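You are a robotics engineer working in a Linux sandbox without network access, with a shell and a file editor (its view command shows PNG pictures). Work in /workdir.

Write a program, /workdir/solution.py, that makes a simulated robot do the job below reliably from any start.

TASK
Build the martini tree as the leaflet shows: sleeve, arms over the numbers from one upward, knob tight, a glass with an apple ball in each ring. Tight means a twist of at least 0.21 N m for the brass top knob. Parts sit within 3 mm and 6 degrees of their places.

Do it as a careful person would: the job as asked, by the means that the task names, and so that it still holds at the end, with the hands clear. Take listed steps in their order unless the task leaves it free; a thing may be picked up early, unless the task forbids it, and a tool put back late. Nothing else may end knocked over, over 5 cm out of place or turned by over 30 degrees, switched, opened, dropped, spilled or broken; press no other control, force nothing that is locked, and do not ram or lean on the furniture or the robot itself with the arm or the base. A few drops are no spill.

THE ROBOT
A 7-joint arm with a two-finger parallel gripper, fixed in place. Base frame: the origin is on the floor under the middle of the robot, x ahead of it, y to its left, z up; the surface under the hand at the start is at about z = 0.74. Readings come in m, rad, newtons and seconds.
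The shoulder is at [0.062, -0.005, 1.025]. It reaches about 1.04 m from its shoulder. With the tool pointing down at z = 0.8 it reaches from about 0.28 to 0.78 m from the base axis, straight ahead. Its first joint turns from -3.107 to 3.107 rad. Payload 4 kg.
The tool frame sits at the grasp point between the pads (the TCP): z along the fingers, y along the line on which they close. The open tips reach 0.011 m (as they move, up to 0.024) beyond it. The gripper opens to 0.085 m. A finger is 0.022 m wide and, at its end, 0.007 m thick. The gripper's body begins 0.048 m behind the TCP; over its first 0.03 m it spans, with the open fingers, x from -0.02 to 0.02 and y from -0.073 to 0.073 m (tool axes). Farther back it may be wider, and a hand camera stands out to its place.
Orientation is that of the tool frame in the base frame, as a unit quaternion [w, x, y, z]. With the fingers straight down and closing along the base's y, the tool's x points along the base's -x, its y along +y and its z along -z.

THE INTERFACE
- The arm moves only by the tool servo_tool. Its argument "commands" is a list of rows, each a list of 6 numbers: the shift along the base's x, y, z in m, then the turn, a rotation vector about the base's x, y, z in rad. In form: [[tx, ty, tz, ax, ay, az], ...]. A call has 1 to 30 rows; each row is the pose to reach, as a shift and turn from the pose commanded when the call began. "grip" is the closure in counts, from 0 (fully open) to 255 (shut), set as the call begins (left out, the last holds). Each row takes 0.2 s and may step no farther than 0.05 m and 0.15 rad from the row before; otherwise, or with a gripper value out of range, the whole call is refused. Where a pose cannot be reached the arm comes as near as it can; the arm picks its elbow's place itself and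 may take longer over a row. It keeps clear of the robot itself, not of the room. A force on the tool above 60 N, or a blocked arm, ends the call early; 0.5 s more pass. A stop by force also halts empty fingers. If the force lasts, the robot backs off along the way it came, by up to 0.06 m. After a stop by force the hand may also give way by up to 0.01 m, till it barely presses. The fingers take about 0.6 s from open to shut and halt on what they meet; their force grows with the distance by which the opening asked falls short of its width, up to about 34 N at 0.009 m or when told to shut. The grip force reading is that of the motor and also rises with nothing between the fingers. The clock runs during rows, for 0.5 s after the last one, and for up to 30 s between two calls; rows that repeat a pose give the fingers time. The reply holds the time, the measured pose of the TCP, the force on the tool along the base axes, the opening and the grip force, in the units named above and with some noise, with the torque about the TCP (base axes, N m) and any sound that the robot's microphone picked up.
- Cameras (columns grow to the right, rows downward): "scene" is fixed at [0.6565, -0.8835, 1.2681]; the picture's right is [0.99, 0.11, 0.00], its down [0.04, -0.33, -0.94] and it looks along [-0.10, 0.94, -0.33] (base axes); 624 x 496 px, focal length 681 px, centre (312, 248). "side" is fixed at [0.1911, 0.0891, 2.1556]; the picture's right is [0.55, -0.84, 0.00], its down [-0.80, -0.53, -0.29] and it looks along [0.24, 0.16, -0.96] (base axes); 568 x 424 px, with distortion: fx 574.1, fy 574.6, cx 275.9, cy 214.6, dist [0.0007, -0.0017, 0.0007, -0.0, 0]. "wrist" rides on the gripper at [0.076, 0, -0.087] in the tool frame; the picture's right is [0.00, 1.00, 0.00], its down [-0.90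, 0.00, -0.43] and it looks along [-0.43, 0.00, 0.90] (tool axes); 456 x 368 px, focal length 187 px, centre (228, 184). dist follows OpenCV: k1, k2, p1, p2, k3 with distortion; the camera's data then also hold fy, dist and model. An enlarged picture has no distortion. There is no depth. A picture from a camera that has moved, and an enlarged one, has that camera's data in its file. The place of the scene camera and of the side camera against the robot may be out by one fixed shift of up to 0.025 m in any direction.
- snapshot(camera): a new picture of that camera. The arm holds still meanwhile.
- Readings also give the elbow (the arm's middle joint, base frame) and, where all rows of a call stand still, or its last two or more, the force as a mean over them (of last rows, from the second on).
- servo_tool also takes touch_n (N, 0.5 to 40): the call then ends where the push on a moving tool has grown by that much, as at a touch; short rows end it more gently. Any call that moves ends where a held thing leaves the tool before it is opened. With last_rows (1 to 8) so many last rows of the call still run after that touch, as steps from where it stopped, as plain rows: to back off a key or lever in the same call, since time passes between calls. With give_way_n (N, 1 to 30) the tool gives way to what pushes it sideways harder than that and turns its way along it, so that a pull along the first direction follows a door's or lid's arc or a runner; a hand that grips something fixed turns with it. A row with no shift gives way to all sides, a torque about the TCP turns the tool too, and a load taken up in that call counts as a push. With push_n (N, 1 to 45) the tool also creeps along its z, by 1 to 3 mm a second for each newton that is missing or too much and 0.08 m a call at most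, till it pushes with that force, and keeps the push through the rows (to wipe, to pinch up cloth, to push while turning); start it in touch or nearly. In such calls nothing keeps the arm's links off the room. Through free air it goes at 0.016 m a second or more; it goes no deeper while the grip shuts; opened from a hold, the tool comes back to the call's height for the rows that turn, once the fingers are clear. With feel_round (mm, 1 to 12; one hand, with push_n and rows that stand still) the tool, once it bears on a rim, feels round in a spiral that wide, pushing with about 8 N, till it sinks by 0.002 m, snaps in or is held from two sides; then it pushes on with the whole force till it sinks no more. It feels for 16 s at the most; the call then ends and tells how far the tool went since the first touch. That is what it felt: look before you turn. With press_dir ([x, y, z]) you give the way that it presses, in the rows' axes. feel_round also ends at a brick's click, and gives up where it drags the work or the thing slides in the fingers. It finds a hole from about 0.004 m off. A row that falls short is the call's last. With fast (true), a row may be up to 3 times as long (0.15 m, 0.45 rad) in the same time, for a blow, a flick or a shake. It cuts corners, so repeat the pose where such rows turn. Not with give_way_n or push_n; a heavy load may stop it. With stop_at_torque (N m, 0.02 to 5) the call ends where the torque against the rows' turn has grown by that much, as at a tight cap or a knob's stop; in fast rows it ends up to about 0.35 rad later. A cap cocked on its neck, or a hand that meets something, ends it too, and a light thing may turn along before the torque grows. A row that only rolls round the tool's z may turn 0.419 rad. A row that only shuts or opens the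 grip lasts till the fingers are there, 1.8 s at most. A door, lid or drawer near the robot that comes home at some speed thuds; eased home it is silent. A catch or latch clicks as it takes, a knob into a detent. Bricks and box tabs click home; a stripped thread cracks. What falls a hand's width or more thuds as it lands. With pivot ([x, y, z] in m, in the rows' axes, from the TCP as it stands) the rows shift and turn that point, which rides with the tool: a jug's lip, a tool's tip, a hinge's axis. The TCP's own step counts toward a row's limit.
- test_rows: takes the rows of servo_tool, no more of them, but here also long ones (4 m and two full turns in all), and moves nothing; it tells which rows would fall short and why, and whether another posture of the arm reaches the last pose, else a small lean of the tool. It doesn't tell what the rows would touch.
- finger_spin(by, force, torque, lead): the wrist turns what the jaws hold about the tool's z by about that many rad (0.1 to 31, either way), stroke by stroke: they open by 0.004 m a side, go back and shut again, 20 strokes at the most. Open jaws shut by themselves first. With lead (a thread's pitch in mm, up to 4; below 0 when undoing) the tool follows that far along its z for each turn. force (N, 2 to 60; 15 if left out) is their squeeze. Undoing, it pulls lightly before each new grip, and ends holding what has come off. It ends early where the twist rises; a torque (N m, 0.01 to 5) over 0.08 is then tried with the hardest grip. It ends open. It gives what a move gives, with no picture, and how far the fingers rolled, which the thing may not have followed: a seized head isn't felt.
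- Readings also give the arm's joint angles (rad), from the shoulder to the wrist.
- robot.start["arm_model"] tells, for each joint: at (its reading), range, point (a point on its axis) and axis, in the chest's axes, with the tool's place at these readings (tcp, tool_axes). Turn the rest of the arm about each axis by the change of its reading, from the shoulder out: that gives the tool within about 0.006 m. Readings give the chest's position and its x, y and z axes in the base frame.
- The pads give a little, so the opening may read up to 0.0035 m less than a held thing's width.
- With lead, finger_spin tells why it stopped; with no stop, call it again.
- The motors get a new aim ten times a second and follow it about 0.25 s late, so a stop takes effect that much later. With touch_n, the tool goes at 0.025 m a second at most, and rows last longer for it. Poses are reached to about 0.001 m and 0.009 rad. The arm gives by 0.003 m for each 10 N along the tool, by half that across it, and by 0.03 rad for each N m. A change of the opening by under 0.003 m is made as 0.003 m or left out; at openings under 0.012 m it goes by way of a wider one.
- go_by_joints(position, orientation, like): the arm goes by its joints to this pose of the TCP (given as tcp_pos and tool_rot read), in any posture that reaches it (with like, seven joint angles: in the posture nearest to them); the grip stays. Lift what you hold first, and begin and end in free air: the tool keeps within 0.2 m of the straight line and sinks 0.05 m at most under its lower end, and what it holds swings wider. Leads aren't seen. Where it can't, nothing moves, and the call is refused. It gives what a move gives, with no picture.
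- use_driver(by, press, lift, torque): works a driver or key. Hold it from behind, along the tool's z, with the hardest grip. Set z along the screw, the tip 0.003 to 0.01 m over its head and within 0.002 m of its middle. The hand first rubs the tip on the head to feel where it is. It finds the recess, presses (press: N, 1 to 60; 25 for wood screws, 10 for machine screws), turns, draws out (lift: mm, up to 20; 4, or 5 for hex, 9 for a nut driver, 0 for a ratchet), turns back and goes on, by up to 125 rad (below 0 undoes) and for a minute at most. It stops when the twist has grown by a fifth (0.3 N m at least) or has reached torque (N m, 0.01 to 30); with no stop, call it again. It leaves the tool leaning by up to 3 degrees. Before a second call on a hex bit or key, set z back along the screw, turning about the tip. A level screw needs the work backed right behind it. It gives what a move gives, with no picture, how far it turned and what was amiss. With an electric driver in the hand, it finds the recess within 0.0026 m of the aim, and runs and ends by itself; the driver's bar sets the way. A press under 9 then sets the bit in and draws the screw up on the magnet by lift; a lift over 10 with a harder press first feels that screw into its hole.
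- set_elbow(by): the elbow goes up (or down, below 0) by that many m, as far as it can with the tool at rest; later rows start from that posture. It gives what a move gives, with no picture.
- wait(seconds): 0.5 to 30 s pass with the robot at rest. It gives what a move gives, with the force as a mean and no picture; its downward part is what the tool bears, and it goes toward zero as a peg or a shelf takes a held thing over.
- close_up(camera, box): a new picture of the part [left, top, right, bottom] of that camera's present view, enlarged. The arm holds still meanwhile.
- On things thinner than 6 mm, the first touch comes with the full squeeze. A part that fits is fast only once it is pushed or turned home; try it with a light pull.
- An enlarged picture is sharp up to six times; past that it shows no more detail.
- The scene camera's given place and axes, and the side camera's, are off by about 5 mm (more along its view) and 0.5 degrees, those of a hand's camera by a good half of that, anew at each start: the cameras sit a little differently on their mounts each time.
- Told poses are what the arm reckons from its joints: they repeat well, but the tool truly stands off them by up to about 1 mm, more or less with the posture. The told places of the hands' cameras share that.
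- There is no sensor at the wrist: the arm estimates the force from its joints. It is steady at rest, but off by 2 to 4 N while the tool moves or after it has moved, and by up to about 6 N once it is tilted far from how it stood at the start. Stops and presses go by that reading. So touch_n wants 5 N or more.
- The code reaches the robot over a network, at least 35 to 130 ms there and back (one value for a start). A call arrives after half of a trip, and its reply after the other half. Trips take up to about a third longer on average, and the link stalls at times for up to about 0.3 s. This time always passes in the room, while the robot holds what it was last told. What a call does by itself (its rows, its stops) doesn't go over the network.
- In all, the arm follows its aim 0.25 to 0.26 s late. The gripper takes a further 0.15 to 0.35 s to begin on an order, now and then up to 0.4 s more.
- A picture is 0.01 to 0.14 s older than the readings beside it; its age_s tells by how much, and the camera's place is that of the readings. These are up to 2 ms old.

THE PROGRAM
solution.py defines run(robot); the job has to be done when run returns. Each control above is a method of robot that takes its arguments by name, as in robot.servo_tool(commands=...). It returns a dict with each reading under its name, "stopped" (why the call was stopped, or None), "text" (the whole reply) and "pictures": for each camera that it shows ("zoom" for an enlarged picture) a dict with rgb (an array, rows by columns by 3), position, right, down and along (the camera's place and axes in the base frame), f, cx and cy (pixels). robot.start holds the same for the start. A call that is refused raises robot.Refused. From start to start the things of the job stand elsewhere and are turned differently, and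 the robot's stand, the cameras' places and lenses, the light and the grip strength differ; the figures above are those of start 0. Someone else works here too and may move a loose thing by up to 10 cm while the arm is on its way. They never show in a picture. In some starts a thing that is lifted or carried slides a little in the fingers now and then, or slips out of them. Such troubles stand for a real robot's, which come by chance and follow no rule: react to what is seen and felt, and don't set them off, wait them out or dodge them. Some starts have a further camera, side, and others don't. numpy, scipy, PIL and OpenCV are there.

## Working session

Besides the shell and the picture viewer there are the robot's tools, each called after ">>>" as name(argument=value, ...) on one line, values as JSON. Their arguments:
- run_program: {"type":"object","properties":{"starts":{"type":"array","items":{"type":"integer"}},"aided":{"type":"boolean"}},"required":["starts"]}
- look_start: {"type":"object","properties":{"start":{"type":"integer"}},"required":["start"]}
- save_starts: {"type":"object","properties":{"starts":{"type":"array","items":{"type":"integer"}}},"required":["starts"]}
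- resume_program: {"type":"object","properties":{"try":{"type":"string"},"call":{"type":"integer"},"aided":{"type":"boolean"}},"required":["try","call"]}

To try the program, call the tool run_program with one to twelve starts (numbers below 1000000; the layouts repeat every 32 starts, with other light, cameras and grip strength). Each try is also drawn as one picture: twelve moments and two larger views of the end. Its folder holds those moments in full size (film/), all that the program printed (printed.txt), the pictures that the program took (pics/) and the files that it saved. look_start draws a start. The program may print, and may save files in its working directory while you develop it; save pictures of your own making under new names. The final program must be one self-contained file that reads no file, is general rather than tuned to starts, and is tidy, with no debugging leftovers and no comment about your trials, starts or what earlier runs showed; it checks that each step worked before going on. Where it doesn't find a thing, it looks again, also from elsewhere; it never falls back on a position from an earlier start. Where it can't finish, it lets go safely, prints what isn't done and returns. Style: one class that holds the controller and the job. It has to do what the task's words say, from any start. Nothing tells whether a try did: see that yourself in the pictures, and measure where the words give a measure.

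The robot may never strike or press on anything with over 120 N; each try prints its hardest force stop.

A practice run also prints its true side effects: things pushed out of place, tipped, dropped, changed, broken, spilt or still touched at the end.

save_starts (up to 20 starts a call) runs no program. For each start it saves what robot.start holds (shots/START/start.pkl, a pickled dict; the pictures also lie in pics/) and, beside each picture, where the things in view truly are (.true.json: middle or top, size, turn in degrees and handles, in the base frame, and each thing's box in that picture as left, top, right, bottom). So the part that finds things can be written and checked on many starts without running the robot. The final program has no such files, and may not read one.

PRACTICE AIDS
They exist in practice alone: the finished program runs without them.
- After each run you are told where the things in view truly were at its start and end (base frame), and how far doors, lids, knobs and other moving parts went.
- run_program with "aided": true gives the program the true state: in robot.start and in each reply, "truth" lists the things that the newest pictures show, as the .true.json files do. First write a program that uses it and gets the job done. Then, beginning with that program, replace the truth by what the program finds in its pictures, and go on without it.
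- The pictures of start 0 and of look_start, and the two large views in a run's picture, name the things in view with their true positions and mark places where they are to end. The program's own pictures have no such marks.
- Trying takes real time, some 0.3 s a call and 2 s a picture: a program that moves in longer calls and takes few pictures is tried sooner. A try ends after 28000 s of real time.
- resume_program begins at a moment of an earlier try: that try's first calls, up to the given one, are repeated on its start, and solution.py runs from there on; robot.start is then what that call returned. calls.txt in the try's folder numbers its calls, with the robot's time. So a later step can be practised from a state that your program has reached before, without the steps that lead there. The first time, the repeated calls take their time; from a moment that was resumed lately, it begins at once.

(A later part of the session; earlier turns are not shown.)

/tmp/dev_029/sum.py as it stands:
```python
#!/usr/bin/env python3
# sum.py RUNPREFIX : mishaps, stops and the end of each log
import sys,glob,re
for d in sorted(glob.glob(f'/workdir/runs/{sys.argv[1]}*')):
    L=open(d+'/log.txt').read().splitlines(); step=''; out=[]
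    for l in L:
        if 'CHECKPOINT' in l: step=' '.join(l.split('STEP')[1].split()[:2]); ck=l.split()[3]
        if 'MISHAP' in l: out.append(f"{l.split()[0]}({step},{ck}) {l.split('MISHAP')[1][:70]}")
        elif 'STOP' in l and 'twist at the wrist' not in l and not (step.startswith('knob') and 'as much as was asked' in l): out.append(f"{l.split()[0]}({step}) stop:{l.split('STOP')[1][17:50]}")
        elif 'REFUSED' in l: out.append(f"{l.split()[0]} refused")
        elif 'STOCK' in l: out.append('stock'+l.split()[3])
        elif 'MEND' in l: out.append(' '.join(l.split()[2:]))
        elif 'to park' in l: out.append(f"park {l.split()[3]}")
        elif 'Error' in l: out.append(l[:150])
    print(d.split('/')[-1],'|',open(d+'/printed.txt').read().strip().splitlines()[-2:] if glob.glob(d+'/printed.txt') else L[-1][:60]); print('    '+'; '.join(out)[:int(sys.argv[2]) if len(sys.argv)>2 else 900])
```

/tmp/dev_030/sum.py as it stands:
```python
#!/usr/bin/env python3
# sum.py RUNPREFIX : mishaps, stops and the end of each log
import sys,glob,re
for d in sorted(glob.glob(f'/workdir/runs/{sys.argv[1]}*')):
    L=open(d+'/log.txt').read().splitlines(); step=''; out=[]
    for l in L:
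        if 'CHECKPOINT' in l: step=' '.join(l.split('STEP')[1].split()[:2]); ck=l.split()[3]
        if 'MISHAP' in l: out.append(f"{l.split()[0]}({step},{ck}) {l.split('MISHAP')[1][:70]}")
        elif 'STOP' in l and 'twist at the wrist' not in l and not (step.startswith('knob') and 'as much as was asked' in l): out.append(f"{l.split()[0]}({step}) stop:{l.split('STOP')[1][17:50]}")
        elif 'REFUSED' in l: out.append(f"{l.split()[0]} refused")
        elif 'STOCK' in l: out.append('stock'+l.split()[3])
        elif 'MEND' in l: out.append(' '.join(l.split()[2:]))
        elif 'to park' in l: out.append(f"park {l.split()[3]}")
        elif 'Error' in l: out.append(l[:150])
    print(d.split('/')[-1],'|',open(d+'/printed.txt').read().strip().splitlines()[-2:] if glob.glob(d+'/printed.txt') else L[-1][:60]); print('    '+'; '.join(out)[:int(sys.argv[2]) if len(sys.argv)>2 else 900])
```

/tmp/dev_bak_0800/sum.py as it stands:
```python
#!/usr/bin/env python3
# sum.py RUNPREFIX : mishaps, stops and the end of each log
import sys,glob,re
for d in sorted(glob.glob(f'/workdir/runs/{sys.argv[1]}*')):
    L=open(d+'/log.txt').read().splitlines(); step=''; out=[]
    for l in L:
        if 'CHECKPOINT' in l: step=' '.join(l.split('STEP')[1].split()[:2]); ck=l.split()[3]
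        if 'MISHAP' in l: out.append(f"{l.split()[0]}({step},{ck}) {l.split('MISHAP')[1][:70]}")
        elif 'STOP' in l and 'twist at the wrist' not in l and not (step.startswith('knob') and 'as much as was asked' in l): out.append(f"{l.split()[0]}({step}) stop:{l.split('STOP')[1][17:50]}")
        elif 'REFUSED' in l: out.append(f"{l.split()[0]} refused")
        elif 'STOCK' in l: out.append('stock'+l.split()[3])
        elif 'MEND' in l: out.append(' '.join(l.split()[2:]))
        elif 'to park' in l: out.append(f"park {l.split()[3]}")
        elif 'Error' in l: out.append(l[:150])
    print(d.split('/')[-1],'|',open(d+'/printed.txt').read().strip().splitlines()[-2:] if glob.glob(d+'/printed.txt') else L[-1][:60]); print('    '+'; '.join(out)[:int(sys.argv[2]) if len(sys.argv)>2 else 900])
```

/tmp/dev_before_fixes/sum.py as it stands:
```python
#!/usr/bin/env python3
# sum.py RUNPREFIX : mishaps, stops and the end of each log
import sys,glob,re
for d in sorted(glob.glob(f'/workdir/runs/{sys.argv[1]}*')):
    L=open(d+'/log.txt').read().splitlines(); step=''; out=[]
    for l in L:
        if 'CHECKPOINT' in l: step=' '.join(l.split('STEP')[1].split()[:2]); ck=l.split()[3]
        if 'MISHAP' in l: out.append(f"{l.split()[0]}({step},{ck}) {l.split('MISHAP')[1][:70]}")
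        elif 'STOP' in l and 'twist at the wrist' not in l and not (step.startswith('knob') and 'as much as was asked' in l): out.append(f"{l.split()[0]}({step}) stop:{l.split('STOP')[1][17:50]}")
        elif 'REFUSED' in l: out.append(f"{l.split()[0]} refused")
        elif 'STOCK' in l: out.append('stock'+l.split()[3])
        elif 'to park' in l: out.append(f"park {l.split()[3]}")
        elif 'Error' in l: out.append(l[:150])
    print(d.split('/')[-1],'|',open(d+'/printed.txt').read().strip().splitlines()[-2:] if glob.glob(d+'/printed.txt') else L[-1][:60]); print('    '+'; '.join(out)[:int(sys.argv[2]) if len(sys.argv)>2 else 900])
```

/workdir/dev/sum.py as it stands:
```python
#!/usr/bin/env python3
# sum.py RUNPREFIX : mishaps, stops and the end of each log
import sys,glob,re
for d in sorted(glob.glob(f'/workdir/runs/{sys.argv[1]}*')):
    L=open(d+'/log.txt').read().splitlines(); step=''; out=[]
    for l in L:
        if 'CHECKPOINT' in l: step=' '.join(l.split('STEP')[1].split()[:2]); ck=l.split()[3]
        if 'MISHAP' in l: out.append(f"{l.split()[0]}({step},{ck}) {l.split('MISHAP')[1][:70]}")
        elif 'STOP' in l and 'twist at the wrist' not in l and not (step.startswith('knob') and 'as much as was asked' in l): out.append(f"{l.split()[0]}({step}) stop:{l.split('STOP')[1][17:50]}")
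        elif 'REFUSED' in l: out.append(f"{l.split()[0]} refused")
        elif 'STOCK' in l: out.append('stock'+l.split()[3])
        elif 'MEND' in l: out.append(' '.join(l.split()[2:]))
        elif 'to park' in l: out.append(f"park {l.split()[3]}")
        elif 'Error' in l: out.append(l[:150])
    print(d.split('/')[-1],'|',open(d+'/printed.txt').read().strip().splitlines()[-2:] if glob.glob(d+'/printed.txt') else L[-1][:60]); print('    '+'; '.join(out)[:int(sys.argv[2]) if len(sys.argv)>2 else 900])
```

>>> run_program(starts=[75,76,78,81,82,84,85,86,87,89])

```text
start 75: the program ran to its end; ended at 1251 s after 756 calls; force stops 0; side effects: none; picture: runs/045_start75/film.png
truly, at the start (base frame, m): martini tree base middle [0.57, 0.343, 0.858], turned -11.0 degrees; long brass sleeve middle [0.447, 0.496, 0.783], turned -45.0 degrees; brass tree arm middle [0.244, 0.439, 0.762], turned 135.0 degrees; tasting glass middle [0.763, 0.238, 0.79], turned 150.0 degrees; apple ball middle [0.64, 0.051, 0.759], turned -131.0 degrees; brass tree arm middle [0.288, 0.483, 0.762], turned 135.0 degrees; tasting glass middle [0.654, 0.197, 0.79], turned -46.0 degrees; apple ball middle [0.604, 0.072, 0.759], turned 19.0 degrees; brass tree arm middle [0.332, 0.527, 0.762], turned 135.0 degrees; tasting glass middle [0.593, 0.137, 0.79], turned -46.0 degrees; apple ball middle [0.598, 0.038, 0.759], turned 38.0 degrees; brass tree arm middle [0.376, 0.57, 0.762], turned 135.0 degrees; tasting glass middle [0.839, 0.141, 0.782], turned -18.0 degrees; apple ball middle [0.704, 0.021, 0.751], turned -43.0 degrees; brass tree arm middle [0.446, 0.682, 0.759], turned 66.0 degrees; tasting glass middle [0.717, 0.132, 0.79], turned -46.0 degrees
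truly, at the end (base frame, m): martini tree base middle [0.57, 0.343, 0.858], turned -11.0 degrees; long brass sleeve middle [0.57, 0.343, 0.789], turned -174.0 degrees; brass tree arm middle [0.561, 0.297, 0.838], turned -101.0 degrees; tasting glass middle [0.633, 0.4, 0.856], turned 148.0 degrees; apple ball middle [0.633, 0.401, 0.879], turned -97.0 degrees; brass tree arm middle [0.523, 0.338, 0.95], turned -173.0 degrees; tasting glass middle [0.536, 0.421, 0.885], turned -40.0 degrees; apple ball middle [0.535, 0.421, 0.908], turned 63.0 degrees; brass tree arm middle [0.611, 0.32, 0.866], turned -29.0 degrees; tasting glass middle [0.553, 0.26, 0.8], turned 94.0 degrees; apple ball middle [0.486, 0.334, 0.936], turned 78.0 degrees; brass tree arm middle [0.551, 0.387, 0.922], turned 114.0 degrees; tasting glass middle [0.486, 0.333, 0.913], turned -29.0 degrees; apple ball middle [0.553, 0.26, 0.823], turned -128.0 degrees; brass tree arm middle [0.605, 0.375, 0.894], turned 42.0 degrees; tasting glass middle [0.644, 0.302, 0.829], turned -60.0 degrees
Trying again: stopped in row 7: the held thing left the tool.
The martini tree is built.
real 1271 cpu 172 calls 754

start 76: the program ran to its end; ended at 1310 s after 790 calls; force stops 0; side effects: none; picture: runs/045_start76/film.png
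truly, at the start (base frame, m): martini tree base middle [0.427, 0.448, 0.858], turned -134.0 degrees; long brass sleeve middle [0.428, 0.558, 0.754], turned -125.0 degrees; brass tree arm middle [0.172, 0.376, 0.76], turned -56.0 degrees; tasting glass middle [0.633, 0.302, 0.79], turned -46.0 degrees; apple ball middle [0.453, 0.163, 0.759], turned 76.0 degrees; brass tree arm middle [0.131, 0.552, 0.762], turned 138.0 degrees; tasting glass middle [0.572, 0.244, 0.79], turned -46.0 degrees; apple ball middle [0.572, 0.077, 0.759], turned 35.0 degrees; brass tree arm middle [0.207, 0.578, 0.762], turned 135.0 degrees; tasting glass middle [0.51, 0.185, 0.79], turned -46.0 degrees; apple ball middle [0.508, 0.055, 0.759], turned -43.0 degrees; brass tree arm middle [0.211, 0.71, 0.762], turned 154.0 degrees; tasting glass middle [0.75, 0.15, 0.763], turned 44.0 degrees; apple ball middle [0.471, 0.127, 0.759], turned 58.0 degrees; brass tree arm middle [0.409, 0.7, 0.754], turned 53.0 degrees; tasting glass middle [0.625, 0.139, 0.79], turned -142.0 degrees
truly, at the end (base frame, m): martini tree base middle [0.408, 0.383, 0.858], turned -132.0 degrees; long brass sleeve middle [0.408, 0.383, 0.789], turned 138.0 degrees; brass tree arm middle [0.367, 0.36, 0.866], turned -150.0 degrees; tasting glass middle [0.492, 0.374, 0.885], turned -43.0 degrees; apple ball middle [0.443, 0.461, 0.936], turned 99.0 degrees; brass tree arm middle [0.418, 0.337, 0.894], turned -78.0 degrees; tasting glass middle [0.346, 0.44, 0.801], turned -74.0 degrees; apple ball middle [0.425, 0.3, 0.88], turned 86.0 degrees; brass tree arm middle [0.427, 0.426, 0.95], turned 66.0 degrees; tasting glass middle [0.334, 0.341, 0.828], turned -15.0 degrees; apple ball middle [0.345, 0.44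, 0.824], turned 112.0 degrees; brass tree arm middle [0.373, 0.415, 0.838], turned 137.0 degrees; tasting glass middle [0.443, 0.461, 0.913], turned 37.0 degrees; apple ball middle [0.334, 0.341, 0.851], turned 119.0 degrees; brass tree arm middle [0.455, 0.378, 0.922], turned -6.0 degrees; tasting glass middle [0.425, 0.3, 0.857], turned 76.0 degrees
Trying again: the base is not where it was.
The martini tree is built.
real 1337 cpu 150 calls 788

start 78: the program ran to its end; ended at 1601 s after 894 calls; force stops 0; side effects: none; picture: runs/045_start78/film.png
truly, at the start (base frame, m): martini tree base middle [0.541, 0.234, 0.858], turned -36.0 degrees; long brass sleeve middle [0.472, 0.419, 0.754], turned -21.0 degrees; brass tree arm middle [0.137, 0.342, 0.762], turned 169.0 degrees; tasting glass middle [0.714, 0.163, 0.79], turned -45.0 degrees; apple ball middle [0.535, -0.002, 0.759], turned -45.0 degrees; brass tree arm middle [0.227, 0.398, 0.762], turned 137.0 degrees; tasting glass middle [0.654, 0.103, 0.79], turned -45.0 degrees; apple ball middle [0.574, -0.041, 0.759], turned -45.0 degrees; brass tree arm middle [0.27, 0.444, 0.762], turned 137.0 degrees; tasting glass middle [0.594, 0.042, 0.79], turned -45.0 degrees; apple ball middle [0.65, -0.054, 0.759], turned -137.0 degrees; brass tree arm middle [0.312, 0.489, 0.762], turned 137.0 degrees; tasting glass middle [0.871, 0.172, 0.782], turned 32.0 degrees; apple ball middle [0.624, -0.02, 0.759], turned -45.0 degrees; brass tree arm middle [0.356, 0.607, 0.759], turned 116.0 degrees; tasting glass middle [0.818, 0.013, 0.763], turned -117.0 degrees
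truly, at the end (base frame, m): martini tree base middle [0.54, 0.234, 0.858], turned -37.0 degrees; long brass sleeve middle [0.539, 0.234, 0.789], turned 89.0 degrees; brass tree arm middle [0.495, 0.249, 0.95], turned 161.0 degrees; tasting glass middle [0.621, 0.259, 0.857], turned 23.0 degrees; apple ball middle [0.46, 0.261, 0.936], turned 5.0 degrees; brass tree arm middle [0.511, 0.196, 0.838], turned -127.0 degrees; tasting glass middle [0.588, 0.165, 0.828], turned -70.0 degrees; apple ball middle [0.588, 0.164, 0.851], turned -13.0 degrees; brass tree arm middle [0.585, 0.248, 0.894], turned 17.0 degrees; tasting glass middle [0.489, 0.166, 0.8], turned 68.0 degrees; apple ball middle [0.621, 0.259, 0.88], turned -118.0 degrees; brass tree arm middle [0.567, 0.195, 0.866], turned -55.0 degrees; tasting glass middle [0.542, 0.319, 0.884], turned -16.0 degrees; apple ball middle [0.489, 0.166, 0.823], turned -110.0 degrees; brass tree arm middle [0.541, 0.281, 0.922], turned 89.0 degrees; tasting glass middle [0.46, 0.261, 0.913], turned -173.0 degrees
Trying again: the arm is not where it was.
Trying again: the glass does not go in.
Trying again: the glass does not go in.
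The martini tree is built.
real 1538 cpu 184 calls 890

start 81: the program ran to its end; ended at 1224 s after 706 calls; force stops 0; side effects: none; picture: runs/045_start81/film.png
truly, at the start (base frame, m): martini tree base middle [0.523, 0.239, 0.858], turned 140.0 degrees; long brass sleeve middle [0.384, 0.343, 0.754], turned -134.0 degrees; brass tree arm middle [0.171, 0.348, 0.762], turned 140.0 degrees; tasting glass middle [0.818, 0.199, 0.782], turned 170.0 degrees; apple ball middle [0.531, 0.018, 0.759], turned -7.0 degrees; brass tree arm middle [0.211, 0.395, 0.762], turned 140.0 degrees; tasting glass middle [0.638, 0.098, 0.79], turned -43.0 degrees; apple ball middle [0.564, -0.048, 0.759], turned -43.0 degrees; brass tree arm middle [0.251, 0.442, 0.762], turned 140.0 degrees; tasting glass middle [0.581, 0.036, 0.79], turned -43.0 degrees; apple ball middle [0.675, -0.018, 0.759], turned -153.0 degrees; brass tree arm middle [0.291, 0.49, 0.762], turned 140.0 degrees; tasting glass middle [0.777, -0.017, 0.763], turned 44.0 degrees; apple ball middle [0.613, -0.025, 0.759], turned -43.0 degrees; brass tree arm middle [0.368, 0.586, 0.759], turned 174.0 degrees; tasting glass middle [0.704, 0.037, 0.79], turned -43.0 degrees
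truly, at the end (base frame, m): martini tree base middle [0.523, 0.239, 0.858], turned 140.0 degrees; long brass sleeve middle [0.523, 0.239, 0.789], turned 122.0 degrees; brass tree arm middle [0.52, 0.192, 0.922], turned -94.0 degrees; tasting glass middle [0.518, 0.155, 0.884], turned -109.0 degrees; apple ball middle [0.441, 0.218, 0.88], turned 14.0 degrees; brass tree arm middle [0.477, 0.228, 0.894], turned -166.0 degrees; tasting glass middle [0.478, 0.311, 0.828], turned -43.0 degrees; apple ball middle [0.577, 0.304, 0.823], turned 21.0 degrees; brass tree arm middle [0.497, 0.279, 0.866], turned 122.0 degrees; tasting glass middle [0.441, 0.218, 0.857], turned 52.0 degrees; apple ball middle [0.518, 0.155, 0.907], turned -125.0 degrees; brass tree arm middle [0.553, 0.276, 0.838], turned 50.0 degrees; tasting glass middle [0.602, 0.208, 0.912], turned -97.0 degrees; apple ball middle [0.478, 0.311, 0.851], turned 7.0 degrees; brass tree arm middle [0.567, 0.222, 0.95], turned -22.0 degrees; tasting glass middle [0.577, 0.304, 0.8], turned -115.0 degrees
The martini tree is built.
real 1229 cpu 161 calls 703

start 82: the program ran to its end; ended at 1360 s after 805 calls; force stops 0; side effects: none; picture: runs/045_start82/film.png
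truly, at the start (base frame, m): martini tree base middle [0.453, 0.334, 0.858], turned 66.0 degrees; long brass sleeve middle [0.433, 0.556, 0.754], turned -86.0 degrees; brass tree arm middle [0.113, 0.427, 0.762], turned 134.0 degrees; tasting glass middle [0.669, 0.238, 0.79], turned -49.0 degrees; apple ball middle [0.524, 0.008, 0.759], turned 120.0 degrees; brass tree arm middle [0.158, 0.469, 0.762], turned 134.0 degrees; tasting glass middle [0.605, 0.183, 0.79], turned -49.0 degrees; apple ball middle [0.552, 0.045, 0.759], turned 159.0 degrees; brass tree arm middle [0.203, 0.512, 0.762], turned 134.0 degrees; tasting glass middle [0.541, 0.127, 0.79], turned -49.0 degrees; apple ball middle [0.601, -0.048, 0.751], turned -136.0 degrees; brass tree arm middle [0.248, 0.555, 0.762], turned 134.0 degrees; tasting glass middle [0.819, 0.113, 0.763], turned -144.0 degrees; apple ball middle [0.609, 0.096, 0.759], turned 111.0 degrees; brass tree arm middle [0.333, 0.639, 0.76], turned -152.0 degrees; tasting glass middle [0.664, 0.115, 0.79], turned -49.0 degrees
truly, at the end (base frame, m): martini tree base middle [0.453, 0.334, 0.858], turned 66.0 degrees; long brass sleeve middle [0.453, 0.334, 0.789], turned 120.0 degrees; brass tree arm middle [0.448, 0.287, 0.95], turned -96.0 degrees; tasting glass middle [0.37, 0.315, 0.885], turned -54.0 degrees; apple ball middle [0.51, 0.397, 0.852], turned 126.0 degrees; brass tree arm middle [0.407, 0.324, 0.922], turned -167.0 degrees; tasting glass middle [0.53, 0.3, 0.801], turned 13.0 degrees; apple ball middle [0.41, 0.407, 0.88], turned 171.0 degrees; brass tree arm middle [0.429, 0.375, 0.894], turned 120.0 degrees; tasting glass middle [0.41, 0.407, 0.857], turned 143.0 degrees; apple ball middle [0.37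, 0.315, 0.908], turned -71.0 degrees; brass tree arm middle [0.485, 0.369, 0.866], turned 48.0 degrees; tasting glass middle [0.444, 0.249, 0.912], turned -21.0 degrees; apple ball middle [0.53, 0.3, 0.824], turned 141.0 degrees; brass tree arm middle [0.496, 0.315, 0.838], turned -24.0 degrees; tasting glass middle [0.51, 0.397, 0.829], turned -11.0 degrees
Trying again: the knob is not where it was.
Trying again: cannot make out the glass in the hand.
The martini tree is built.
real 1360 cpu 181 calls 801

start 84: the program ran to its end; ended at 1251 s after 709 calls; force stops 0; side effects: none; picture: runs/045_start84/film.png
truly, at the start (base frame, m): martini tree base middle [0.319, 0.493, 0.858], turned 180.0 degrees; long brass sleeve middle [0.13, 0.641, 0.783], turned -94.0 degrees; brass tree arm middle [-0.026, 0.621, 0.762], turned 136.0 degrees; tasting glass middle [0.515, 0.436, 0.79], turned -47.0 degrees; apple ball middle [0.369, 0.259, 0.759], turned 49.0 degrees; brass tree arm middle [0.017, 0.666, 0.762], turned 136.0 degrees; tasting glass middle [0.453, 0.378, 0.79], turned -47.0 degrees; apple ball middle [0.452, 0.218, 0.759], turned 146.0 degrees; brass tree arm middle [0.059, 0.711, 0.762], turned 136.0 degrees; tasting glass middle [0.391, 0.32, 0.79], turned -47.0 degrees; apple ball middle [0.406, 0.173, 0.759], turned 143.0 degrees; brass tree arm middle [0.102, 0.756, 0.762], turned 136.0 degrees; tasting glass middle [0.67, 0.413, 0.763], turned 40.0 degrees; apple ball middle [0.424, 0.292, 0.759], turned 156.0 degrees; brass tree arm middle [0.183, 0.872, 0.759], turned 67.0 degrees; tasting glass middle [0.514, 0.313, 0.79], turned -47.0 degrees
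truly, at the end (base frame, m): martini tree base middle [0.319, 0.493, 0.858], turned 180.0 degrees; long brass sleeve middle [0.32, 0.493, 0.789], turned 162.0 degrees; brass tree arm middle [0.347, 0.455, 0.922], turned -54.0 degrees; tasting glass middle [0.32, 0.578, 0.8], turned -106.0 degrees; apple ball middle [0.239, 0.52, 0.851], turned 101.0 degrees; brass tree arm middle [0.364, 0.508, 0.95], turned 18.0 degrees; tasting glass middle [0.37, 0.425, 0.885], turned -34.0 degrees; apple ball middle [0.4, 0.519, 0.936], turned -179.0 degrees; brass tree arm middle [0.275, 0.508, 0.866], turned 161.0 degrees; tasting glass middle [0.269, 0.425, 0.857], turned 57.0 degrees; apple ball middle [0.37, 0.425, 0.908], turned -179.0 degrees; brass tree arm middle [0.291, 0.455, 0.894], turned -127.0 degrees; tasting glass middle [0.4, 0.519, 0.913], turned 109.0 degrees; apple ball middle [0.269, 0.425, 0.88], turned -161.0 degrees; brass tree arm middle [0.32, 0.541, 0.838], turned 90.0 degrees; tasting glass middle [0.239, 0.52, 0.828], turned -34.0 degrees
The martini tree is built.
real 1254 cpu 153 calls 706

start 85: the program ran to its end; ended at 1176 s after 662 calls; force stops 0; side effects: none; picture: runs/045_start85/film.png
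truly, at the start (base frame, m): martini tree base middle [0.516, -0.051, 0.858], turned -175.0 degrees; long brass sleeve middle [0.549, 0.093, 0.783], turned -173.0 degrees; brass tree arm middle [0.29, 0.149, 0.76], turned -83.0 degrees; tasting glass middle [0.568, -0.315, 0.79], turned -83.0 degrees; apple ball middle [0.325, -0.335, 0.759], turned -83.0 degrees; brass tree arm middle [0.39, 0.2, 0.762], turned 92.0 degrees; tasting glass middle [0.483, -0.325, 0.79], turned -83.0 degrees; apple ball middle [0.28, -0.419, 0.751], turned 16.0 degrees; brass tree arm middle [0.452, 0.203, 0.762], turned 92.0 degrees; tasting glass middle [0.399, -0.336, 0.79], turned -83.0 degrees; apple ball middle [0.384, -0.403, 0.759], turned 39.0 degrees; brass tree arm middle [0.514, 0.206, 0.762], turned 92.0 degrees; tasting glass middle [0.642, -0.4, 0.782], turned 156.0 degrees; apple ball middle [0.429, -0.402, 0.759], turned 45.0 degrees; brass tree arm middle [0.625, 0.229, 0.76], turned 136.0 degrees; tasting glass middle [0.494, -0.415, 0.79], turned -83.0 degrees
truly, at the end (base frame, m): martini tree base middle [0.516, -0.051, 0.858], turned -175.0 degrees; long brass sleeve middle [0.516, -0.052, 0.789], turned 167.0 degrees; brass tree arm middle [0.47, -0.041, 0.866], turned 167.0 degrees; tasting glass middle [0.51, 0.033, 0.8], turned -100.0 degrees; apple ball middle [0.509, 0.033, 0.823], turned 78.0 degrees; brass tree arm middle [0.56, -0.033, 0.95], turned 23.0 degrees; tasting glass middle [0.472, -0.123, 0.857], turned 141.0 degrees; apple ball middle [0.572, -0.116, 0.907], turned 69.0 degrees; brass tree arm middle [0.547, -0.087, 0.922], turned -49.0 degrees; tasting glass middle [0.434, -0.032, 0.829], turned -16.0 degrees; apple ball middle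 [0.472, -0.124, 0.88], turned 69.0 degrees; brass tree arm middle [0.492, -0.092, 0.894], turned -122.0 degrees; tasting glass middle [0.595, -0.019, 0.912], turned -143.0 degrees; apple ball middle [0.434, -0.032, 0.852], turned 74.0 degrees; brass tree arm middle [0.512, -0.004, 0.838], turned 95.0 degrees; tasting glass middle [0.572, -0.116, 0.884], turned -64.0 degrees
The martini tree is built.
real 1189 cpu 145 calls 661

start 86: the program ran to its end; ended at 1295 s after 788 calls; force stops 0; side effects: none; picture: runs/045_start86/film.png
truly, at the start (base frame, m): martini tree base middle [0.354, 0.446, 0.858], turned 0.0 degrees; long brass sleeve middle [0.296, 0.639, 0.783], turned -115.0 degrees; brass tree arm middle [-0.042, 0.622, 0.762], turned 146.0 degrees; tasting glass middle [0.568, 0.408, 0.79], turned 45.0 degrees; apple ball middle [0.431, 0.141, 0.759], turned 30.0 degrees; brass tree arm middle [0.08, 0.602, 0.762], turned 132.0 degrees; tasting glass middle [0.473, 0.383, 0.763], turned -142.0 degrees; apple ball middle [0.542, 0.2, 0.759], turned -141.0 degrees; brass tree arm middle [0.125, 0.644, 0.762], turned 132.0 degrees; tasting glass middle [0.463, 0.233, 0.79], turned -39.0 degrees; apple ball middle [0.499, 0.14, 0.759], turned 95.0 degrees; brass tree arm middle [0.171, 0.686, 0.762], turned 132.0 degrees; tasting glass middle [0.743, 0.346, 0.782], turned -41.0 degrees; apple ball middle [0.52, 0.102, 0.759], turned -88.0 degrees; brass tree arm middle [0.244, 0.759, 0.762], turned 19.0 degrees; tasting glass middle [0.586, 0.243, 0.79], turned -39.0 degrees
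truly, at the end (base frame, m): martini tree base middle [0.354, 0.446, 0.858], turned 0.0 degrees; long brass sleeve middle [0.354, 0.446, 0.789], turned -162.0 degrees; brass tree arm middle [0.399, 0.431, 0.866], turned -18.0 degrees; tasting glass middle [0.403, 0.514, 0.857], turned 121.0 degrees; apple ball middle [0.434, 0.42, 0.851], turned 52.0 degrees; brass tree arm middle [0.309, 0.431, 0.95], turned -162.0 degrees; tasting glass middle [0.303, 0.514, 0.885], turned -18.0 degrees; apple ball middle [0.403, 0.514, 0.88], turned -116.0 degrees; brass tree arm middle [0.381, 0.484, 0.894], turned 54.0 degrees; tasting glass middle [0.434, 0.42, 0.828], turned -33.0 degrees; apple ball middle [0.354, 0.361, 0.824], turned 105.0 degrees; brass tree arm middle [0.326, 0.484, 0.922], turned 126.0 degrees; tasting glass middle [0.273, 0.42, 0.913], turned 79.0 degrees; apple ball middle [0.273, 0.42, 0.936], turned 5.0 degrees; brass tree arm middle [0.354, 0.398, 0.838], turned -90.0 degrees; tasting glass middle [0.354, 0.361, 0.801], turned 81.0 degrees
Trying again: the glass is not where it was.
The martini tree is built.
real 1286 cpu 173 calls 784

start 87: the program ran to its end; ended at 1557 s after 941 calls; force stops 0; side effects: none; picture: runs/045_start87/film.png
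truly, at the start (base frame, m): martini tree base middle [0.493, 0.234, 0.858], turned 89.0 degrees; long brass sleeve middle [0.436, 0.412, 0.783], turned -82.0 degrees; brass tree arm middle [0.19, 0.343, 0.762], turned 133.0 degrees; tasting glass middle [0.909, 0.141, 0.782], turned -8.0 degrees; apple ball middle [0.557, 0.0, 0.759], turned 125.0 degrees; brass tree arm middle [0.236, 0.385, 0.762], turned 133.0 degrees; tasting glass middle [0.547, 0.107, 0.763], turned 54.0 degrees; apple ball middle [0.684, 0.229, 0.751], turned -113.0 degrees; brass tree arm middle [0.281, 0.427, 0.762], turned 133.0 degrees; tasting glass middle [0.594, 0.042, 0.79], turned -45.0 degrees; apple ball middle [0.683, -0.107, 0.751], turned 38.0 degrees; brass tree arm middle [0.326, 0.47, 0.762], turned 133.0 degrees; tasting glass middle [0.756, 0.145, 0.79], turned -68.0 degrees; apple ball middle [0.548, -0.103, 0.751], turned -138.0 degrees; brass tree arm middle [0.372, 0.512, 0.762], turned 133.0 degrees; tasting glass middle [0.718, 0.039, 0.79], turned -45.0 degrees
truly, at the end (base frame, m): martini tree base middle [0.493, 0.234, 0.858], turned 89.0 degrees; long brass sleeve middle [0.493, 0.234, 0.789], turned 71.0 degrees; brass tree arm middle [0.54, 0.233, 0.838], turned -2.0 degrees; tasting glass middle [0.517, 0.153, 0.912], turned 92.0 degrees; apple ball middle [0.426, 0.286, 0.88], turned 163.0 degrees; brass tree arm middle [0.507, 0.189, 0.95], turned -73.0 degrees; tasting glass middle [0.423, 0.186, 0.885], turned 68.0 degrees; apple ball middle [0.578, 0.232, 0.824], turned -92.0 degrees; brass tree arm middle [0.454, 0.208, 0.922], turned -146.0 degrees; tasting glass middle [0.426, 0.286, 0.857], turned -17.0 degrees; apple ball middle [0.423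, 0.186, 0.908], turned 56.0 degrees; brass tree arm middle [0.456, 0.264, 0.894], turned 142.0 degrees; tasting glass middle [0.578, 0.232, 0.801], turned 171.0 degrees; apple ball middle [0.521, 0.314, 0.852], turned -73.0 degrees; brass tree arm middle [0.509, 0.279, 0.866], turned 71.0 degrees; tasting glass middle [0.521, 0.314, 0.829], turned 14.0 degrees
Trying again: cannot make out the arm in the hand.
Trying again: cannot make out the arm in the hand.
Trying again: cannot make out the arm in the hand.
Trying again: the arm is not where it was let go.
The martini tree is built.
real 1517 cpu 236 calls 938

start 89: the program ran to its end; ended at 1273 s after 732 calls; force stops 0; side effects: none; picture: runs/045_start89/film.png
truly, at the start (base frame, m): martini tree base middle [0.552, 0.257, 0.858], turned -3.0 degrees; long brass sleeve middle [0.42, 0.272, 0.754], turned -139.0 degrees; brass tree arm middle [0.189, 0.381, 0.764], turned 113.0 degrees; tasting glass middle [0.785, 0.15, 0.79], turned -44.0 degrees; apple ball middle [0.591, -0.016, 0.759], turned 175.0 degrees; brass tree arm middle [0.304, 0.393, 0.762], turned 135.0 degrees; tasting glass middle [0.726, 0.089, 0.79], turned -44.0 degrees; apple ball middle [0.683, -0.052, 0.759], turned 58.0 degrees; brass tree arm middle [0.348, 0.437, 0.762], turned 135.0 degrees; tasting glass middle [0.612, 0.102, 0.763], turned -133.0 degrees; apple ball middle [0.732, -0.017, 0.759], turned 135.0 degrees; brass tree arm middle [0.392, 0.481, 0.762], turned 135.0 degrees; tasting glass middle [0.891, 0.088, 0.79], turned -56.0 degrees; apple ball middle [0.684, 0.017, 0.762], turned 55.0 degrees; brass tree arm middle [0.436, 0.524, 0.762], turned 135.0 degrees; tasting glass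 middle [0.791, 0.027, 0.79], turned -44.0 degrees
truly, at the end (base frame, m): martini tree base middle [0.552, 0.257, 0.858], turned -3.0 degrees; long brass sleeve middle [0.552, 0.256, 0.789], turned 123.0 degrees; brass tree arm middle [0.506, 0.244, 0.95], turned -165.0 degrees; tasting glass middle [0.605, 0.322, 0.857], turned 59.0 degrees; apple ball middle [0.605, 0.322, 0.88], turned -151.0 degrees; brass tree arm middle [0.549, 0.209, 0.838], turned -93.0 degrees; tasting glass middle [0.546, 0.172, 0.801], turned 88.0 degrees; apple ball middle [0.469, 0.235, 0.936], turned 89.0 degrees; brass tree arm middle [0.596, 0.239, 0.866], turned -22.0 degrees; tasting glass middle [0.469, 0.236, 0.913], turned 75.0 degrees; apple ball middle [0.63, 0.226, 0.851], turned 163.0 degrees; brass tree arm middle [0.581, 0.294, 0.894], turned 51.0 degrees; tasting glass middle [0.505, 0.328, 0.884], turned -72.0 degrees; apple ball middle [0.505, 0.328, 0.907], turned 80.0 degrees; brass tree arm middle [0.526, 0.296, 0.922], turned 123.0 degrees; tasting glass middle [0.63, 0.226, 0.828], turned 23.0 degrees
The martini tree is built.
real 1236 cpu 142 calls 727
```

```bash
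cd /workdir; export OMP_NUM_THREADS=1; python dev/sum.py 045 | cut -c1-420; dev/lg 045_start87 0 2000 200 | grep -B8 -A3 "MISHAP" | cut -c1-150 | head -50
```

```text
045_start75 | ['The martini tree is built.', 'real 1271 cpu 172 calls 754']
    stock17; 157 refused; 253(arm 3) stop:: the held thing left the tool; t; 253(arm 3,ck237)  stopped in row 7: the held thing left the tool; the commanded pose is; stock13; 738(ball 4) stop:: the force on the tool changed b
045_start76 | ['The martini tree is built.', 'real 1337 cpu 150 calls 788']
    stock17; 131(sleeve 0,ck124)  the base is not where it was; park knob; 276 refused; park knob; 460(glass 0) stop:: the force on the tool changed b; park glass; 601(glass 4) stop:: the force on the tool changed b; 607(glass 4) stop:: the force on the tool changed b; 613(glass 4) stop:: the force on the tool changed b; 619(glass 4) stop:: the force on the tool changed b; 628(glass 4) stop:: the force on the tool ch
045_start78 | ['The martini tree is built.', 'real 1538 cpu 184 calls 890']
    stock17; 162 refused; 163 refused; 198 refused; 225(arm 2,ck215)  the arm is not where it was; stock14; 568(glass 3) stop:: the force on the tool changed b; 574(glass 3) stop:: the force on the tool changed b; 580(glass 3) stop:: the force on the tool changed b; 586(glass 3) stop:: the force on the tool changed b; 592(glass 3) stop:: the force on the tool changed b; 598(glass 3) stop:: the force on the tool chang
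045_start81 | ['The martini tree is built.', 'real 1229 cpu 161 calls 703']
    stock17; 126 refused; 126 refused; 176(arm 0) stop:: the force on the tool changed b; park glass
045_start82 | ['The martini tree is built.', 'real 1360 cpu 181 calls 801']
    stock17; 137 refused; 137 refused; 172 refused; 336(knob 0,ck324)  the knob is not where it was; stock11; park glass; 606(glass 4,ck589)  cannot make out the glass in the hand
045_start84 | ['The martini tree is built.', 'real 1254 cpu 153 calls 706']
    stock17; 139 refused; 139 refused; park glass; 544(glass 4) stop:: the force on the tool changed b
045_start85 | ['The martini tree is built.', 'real 1189 cpu 145 calls 661']
    stock17
045_start86 | ['The martini tree is built.', 'real 1286 cpu 173 calls 784']
    stock17; 128 refused; 128 refused; park glass; 165 refused; 417(glass 0) stop:: the force on the tool changed b; 491(glass 3,ck480)  the glass is not where it was; stock7
045_start87 | ['The martini tree is built.', 'real 1517 cpu 236 calls 938']
    stock17; park glass; 195(arm 0) stop:: the force on the tool changed b; 196(arm 0,ck183)  cannot make out the arm in the hand; 206(arm 0,ck198)  cannot make out the arm in the hand; 213(arm 0,ck208)  cannot make out the arm in the hand; 225(arm 0,ck215)  the arm is not where it was let go; stock16; 557 refused; 733 refused
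045_start89 | ['The martini tree is built.', 'real 1236 cpu 142 calls 727']
    stock17; park glass; park knob; 252 refused; 331(arm 3) stop:: the force on the tool changed b; 487 refused; 487 refused; 489 refused; 532(glass 3) stop:: the force on the tool changed b; 567(glass 4) stop:: the force on the tool changed b
 190 308.3 SEE 19 arm(held) 0.51 d[-0.7 -0.2 -1.7] r[ 0.6 1. -1.1] at[490.3 149.8 994.8] tilt 1.3
 192 308.3 SEE 20 base 0.70 d[ 0.3 -0.7 -0. ] r[-0. 0. 0.] at[492.4 232.5 739.9] tilt 0.0
 193 308.3 sv [ 1.7 83.3 2.3 -15.2 -17.1 16. ] {} -> p[ 492.4 221.9 1031.6] F[ 2.5 -1.7 -1. ] w27.7/44
 194 314.5 SEE 21 arm(held) 0.43 NOT THERE d[0. 0. 0.] r[0. 0. 0.] at[492.3 233. 996.9] tilt 0.2
 194 314.5 SEE 22 arm(held) 0.53 d[ 1.2 4. -4.9] r[ 4.8 -1.8 -2.4] at[493.5 237. 992. ] tilt 4.9
 195 314.5 sv [ 0.7 -0.8 -26.5 -82.6 32.4 41.5] {'touch_n': 6} -> p[ 493.8 220.8 1013.5] F[ 1.5 -2.5 0.7] w27.7/44 STOP row 4: 
 196 318.9 SEE 23 arm(held) 0.49 NOT THERE d[0. 0. 0.] r[0. 0. 0.] at[493.2 233.2 972.9] tilt 0.7
 196 318.9 SEE 24 arm(held) 0.49 NOT THERE d[0. 0. 0.] r[0. 0. 0.] at[493.2 233.2 972.9] tilt 0.7
 196 318.9 MISHAP cannot make out the arm in the hand
 198 322.9 sv [ -1.2 0.4 18.2 70.7 -28. -36.3] {'touch_n': 8} -> p[ 493. 221. 1031.3] F[ 1.7 -1.7 -1.8] w27.7/44
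 198 324.4 CHECKPOINT ck198 STEP arm 0 held arm
 202 327.0 SEE 25 arm(held) 0.52 d[ 0.4 0.3 -1.7] r[-1.4 -0.8 -0.1] at[496.7 152.4 995.4] tilt 1.7
 202 327.0 SEE 26 arm(held) 0.52 d[ 0.4 0.3 -1.7] r[-1.4 -0.8 -0.1] at[496.7 152.4 995.4] tilt 1.7
 204 327.0 SEE 27 base 0.81 d[-0.2 -0.1 -0. ] r[-0. 0. 0.] at[492.2 232.4 739.9] tilt 0.0
 205 327.0 sv [-3.6 79. 1.2 23.4 17.7 9.1] {} -> p[ 493.5 219.8 1039. ] F[ 0.4 -1.5 -0.3] w27.7/44
 206 331.9 SEE 28 arm(held) 0.48 NOT THERE d[0. 0. 0.] r[0. 0. 0.] at[492.4 232.8 996.9] tilt 0.4
 206 331.9 SEE 29 arm(held) 0.48 NOT THERE d[0. 0. 0.] r[0. 0. 0.] at[492.4 232.8 996.9] tilt 0.4
 206 331.9 MISHAP cannot make out the arm in the hand
 208 336.0 sv [-0.3 0. -0. 1.2 -0.2 0.1] {'touch_n': 8} -> p[ 493.6 219.5 1038.7] F[ 0.1 0.3 -0.2] w27.7/43
 208 337.0 CHECKPOINT ck208 STEP arm 0 held arm
 213 340.7 SEE 30 arm(held) 0.47 NOT THERE d[0. 0. 0.] r[0. 0. 0.] at[497.6 151.6 997.1] tilt 0.1
 213 340.7 SEE 31 arm(held) 0.47 NOT THERE d[0. 0. 0.] r[0. 0. 0.] at[497.6 151.6 997.1] tilt 0.1
 213 340.7 MISHAP cannot make out the arm in the hand
 215 344.5 sv [0. 0. 0.1 0. 0. 0. ] {'touch_n': 8} -> p[ 498.7 138.3 1039. ] F[ 1.5 -2.9 1. ] w27.7/44
 215 345.4 CHECKPOINT ck215 STEP arm 0 held arm
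 221 352.3 SEE 32 arm(held) 0.48 NOT THERE d[0. 0. 0.] r[0. 0. 0.] at[188.3 551.1 799.9] tilt 0.2
 221 352.3 SEE 33 arm(held) 0.48 NOT THERE d[0. 0. 0.] r[0. 0. 0.] at[188.3 551.1 799.9] tilt 0.2
 222 352.3 sv [ -0.1 0.5 -60.9 2.4 1.3 3.3] {'touch_n': 6} -> p[200.7 546.3 781.1] F[-0.5 -0.7 0.6] w27.7/44
 223 357.8 sv [0. 0. 0. 0. 0. 0.] {'grip': 138} -> p[199.6 546.3 781.1] F[-1.3 -1.8 1.1] w39.4/0
 224 358.9 sv [ 45. -19.5 50.2 1.1 -0.6 4.4] {} -> p[245.3 526.6 831. ] F[-2. -2.1 0.1] w39.4/0
 225 360.9 SEE 34 arm 0.42 NOT THERE d[0. 0. 0.] r[0. 0. 0.] at[188.6 551.7 739. ] tilt 0.1
 225 360.9 SEE 35 arm 0.42 NOT THERE d[0. 0. 0.] r[0. 0. 0.] at[188.6 551.7 739. ] tilt 0.1
 225 360.9 MISHAP the arm is not where it was let go
 227 362.6 sv [-0.1 -0.1 0.2 0. 0. 0. ] {'touch_n': 20} -> p[245.2 526.7 832.2] F[-1. -2.1 1.2] w39.4/0
 227 363.6 CHECKPOINT ck227 STEP arm 0 
 239 385.9 SEE 36 base 0.81 d[-0.5 0.4 0. ] r[0. 0. 0.] at[491.6 232.9 739.9] tilt 0.0
```

```bash
cd /workdir; export OMP_NUM_THREADS=1; dev/lg 045_start87 168 190 200 | cut -c1-150;  dev/lg 045_start78 548 625 200 | cut -c1-150 | grep -v "touch_n': [68]"; python dev/see.py 045_start87 15 16 17 19 21 22
```

```text
 173 289.8 sv [0. 0. 0. 0. 0. 0.] {'grip': 138} -> p[229.7 314.7 860.4] F[-2.3 0.3 0.8] w38.6/0
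 176 291.1 SEE 15 arm 0.83 d[0.1 0.5 0.3] r[-0.3 0. 0. ] at[221.5 306.8 748.6] tilt 0.4
 177 291.1 sv [ 0.3 0.8 -54.5 -8.9 1.8 -4.5] {'touch_n': 8} -> p[230. 315.4 806.1] F[-4.5 0.4 0.3] w38.6/0
 179 294.6 SEE 16 arm 0.87 d[-0. 0. -0.] r[-0.3 0.1 -0.1] at[221.5 306.8 748.6] tilt 0.7
 180 294.6 sv [ 0. 0.2 -25.1 -5. 1.5 0.3] {'touch_n': 8} -> p[229.7 315.9 780.7] F[-4.1 0. 1.5] w38.6/0
 181 296.7 sv [0. 0. 0. 0. 0. 0.] {'grip': 255} -> p[229.7 315.9 780.8] F[-4.3 -0.2 1.4] w27.7/44
 182 297.9 sv [-0.3 0.2 79.9 -3.4 -0.2 -2.6] {} -> p[229.8 315.9 861. ] F[-3.9 -1.4 -0.8] w27.7/44
 183 300.2 SEE 17 arm(held) 0.92 d[-0.6 0.8 -0.7] r[ 0.4 0. -0.1] at[221.1 307.5 828.2] tilt 0.4
 183 300.2 CHECKPOINT ck183 STEP arm 0 held arm
 190 308.3 SEE 18 arm(held) 0.51 d[-0.7 -0.2 -1.7] r[ 0.6 1. -1.1] at[490.3 149.8 994.8] tilt 1.3
 190 308.3 SEE 19 arm(held) 0.51 d[-0.7 -0.2 -1.7] r[ 0.6 1. -1.1] at[490.3 149.8 994.8] tilt 1.3
 548 1011.2 sv [0. 0. 0. 0. 0. 0.] {'grip': 51} -> p[867.7 169.2 917.7] F[ 1. 0.7 -2.9] w68.4/0
 551 1012.0 SEE 103 glass 0.83 d[-0.2 -0.3 -0.6] r[-0.2 0.5 0. ] at[872.5 171.6 739. ] tilt 0.2
 554 1015.6 SEE 104 glass 0.85 d[-0.4 0.1 0.2] r[-0.1 0.3 0. ] at[871.8 171.7 739.2] tilt 0.4
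 556 1017.9 sv [0. 0. 0. 0. 0. 0.] {'grip': 110} -> p[868.1 169.8 836.5] F[ 0.5 0.4 -2.4] w55.1/24
 557 1019.9 sv [ 0.1 -0.3 79.6 -0.5 -2.1 2.2] {} -> p[868.3 169.6 915.8] F[ 0.3 0.8 -4. ] w55.1/25
 558 1022.1 SEE 105 glass(held) 0.77 d[ 1.1 -1.4 0.6] r[ 1.1 -0.6 -0. ] at[873.6 171. 819.1] tilt 1.2
 558 1022.1 CHECKPOINT ck558 STEP glass 3 held glass
 564 1032.8 SEE 106 glass(held) 0.66 d[ 2.2 1. -1.1] r[-1.7 -3.4 0. ] at[501.6 387.2 938.3] tilt 4.2
 565 1032.8 SEE 107 arm 0.86 d[-0.6 -0.8 0.2] r[ 0.1 0. -0.2] at[540.8 232.6 907. ] tilt 0.4
 568 1040.4 sv [ -0. 0.1 -18.9 -1.7 -0.6 0.2] {'touch_n': 5} -> p[ 542.7 319.8 1011. ] F[-1.3 0.4 -1.1] w55.1/24 STOP row 5: 
 571 1048.3 SEE 108 glass(held) 0.67 d[0.7 0.5 0.1] r[ 1.5 -1.3 0.3] at[502.5 389.1 938.6] tilt 4.9
 574 1054.8 sv [ -0. 0.2 -19. -0.3 -0.4 -0.1] {'touch_n': 5} -> p[ 543.6 320.5 1011.2] F[ 0.9 0.5 -1.4] w55.1/24 STOP row 5: 
 577 1062.5 SEE 109 glass(held) 0.67 d[-0.6 -0.1 0.3] r[-1.4 0.8 -0.2] at[502. 387.2 938.3] tilt 4.6
 580 1069.3 sv [ 0.1 0. -19.2 0.1 0.2 0.2] {'touch_n': 5} -> p[ 541.2 320.1 1011.7] F[ 0. 0. -2.1] w55.1/24 STOP row 5: 
 583 1077.0 SEE 110 glass(held) 0.66 d[ 0.4 0. -0.1] r[ 1.3 -0.8 0.2] at[503.8 389.1 939.1] tilt 5.4
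 586 1083.6 sv [ -0.1 0. -18.9 -0.4 -0.9 -0.1] {'touch_n': 5} -> p[ 543.4 319.8 1011.6] F[ 0.2 0.3 -1.1] w55.1/24 STOP row 5: 
 589 1091.4 SEE 111 glass(held) 0.67 d[-0. -0.3 0.2] r[-1.2 0.7 -0.2] at[502.6 386.5 938.4] tilt 4.7
 592 1098.2 sv [ -0. 0. -19. -0.5 1. -0.7] {'touch_n': 5} -> p[ 542.9 321. 1011.1] F[-0.2 -0.9 -2.3] w55.1/24 STOP row 5: 
 595 1105.9 SEE 112 glass(held) 0.66 d[-0.4 0. -0.1] r[ 1.1 -0.6 0.2] at[502.7 388.7 938.2] tilt 4.9
 598 1112.3 sv [ 0. -0. -19. 1. 0.4 0.5] {'touch_n': 5} -> p[ 540.9 320.3 1011.8] F[ 1.4 1.8 -2.4] w55.1/24 STOP row 4: 
 601 1119.9 SEE 113 glass(held) 0.64 d[ 0.8 0.3 -0.1] r[-0. -0.1 0. ] at[503.7 388.9 938.5] tilt 4.8
 604 1126.6 sv [ 0. -0.1 -19.1 -0.1 -0.1 0.3] {'touch_n': 5} -> p[ 544.1 320.8 1010.9] F[-1.2 0.3 -2.4] w55.1/24 STOP row 5: 
 607 1134.5 SEE 114 glass(held) 0.67 d[-0.4 -0.1 0.2] r[-0. 0.2 -0. ] at[503.3 388.8 938.8] tilt 4.7
 610 1141.0 sv [ 0.1 0.1 -18.8 -1.4 -0.5 -1.2] {'touch_n': 5} -> p[ 541.4 321.5 1011.3] F[ 0. 0.5 -1.9] w55.1/24 STOP row 4: 
 610 1142.5 MISHAP the glass does not go in
 612 1145.4 CHECKPOINT ck612 STEP glass 3 held glass
 617 1149.5 SEE 115 glass(held) 0.68 d[-0.6 -0.9 0.4] r[-0.5 0.3 -0. ] at[483.8 371.8 940. ] tilt 0.4
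 618 1149.5 SEE 116 arm 0.85 d[-0. 0.2 0.1] r[0.1 0. 0.1] at[540.8 232.8 907.1] tilt 0.3
 621 1156.5 sv [ 0. 0. -19. 0.1 -0.2 -0.3] {'touch_n': 5} -> p[ 541.7 321.1 1011.1] F[-0.2 0.6 -2.3] w55.1/24 STOP row 5: 
 624 1164.0 SEE 117 glass(held) 0.69 d[ 0.5 0.1 -0. ] r[ 0.1 0. -0. ] at[484.5 371.6 940. ] tilt 0.4
```

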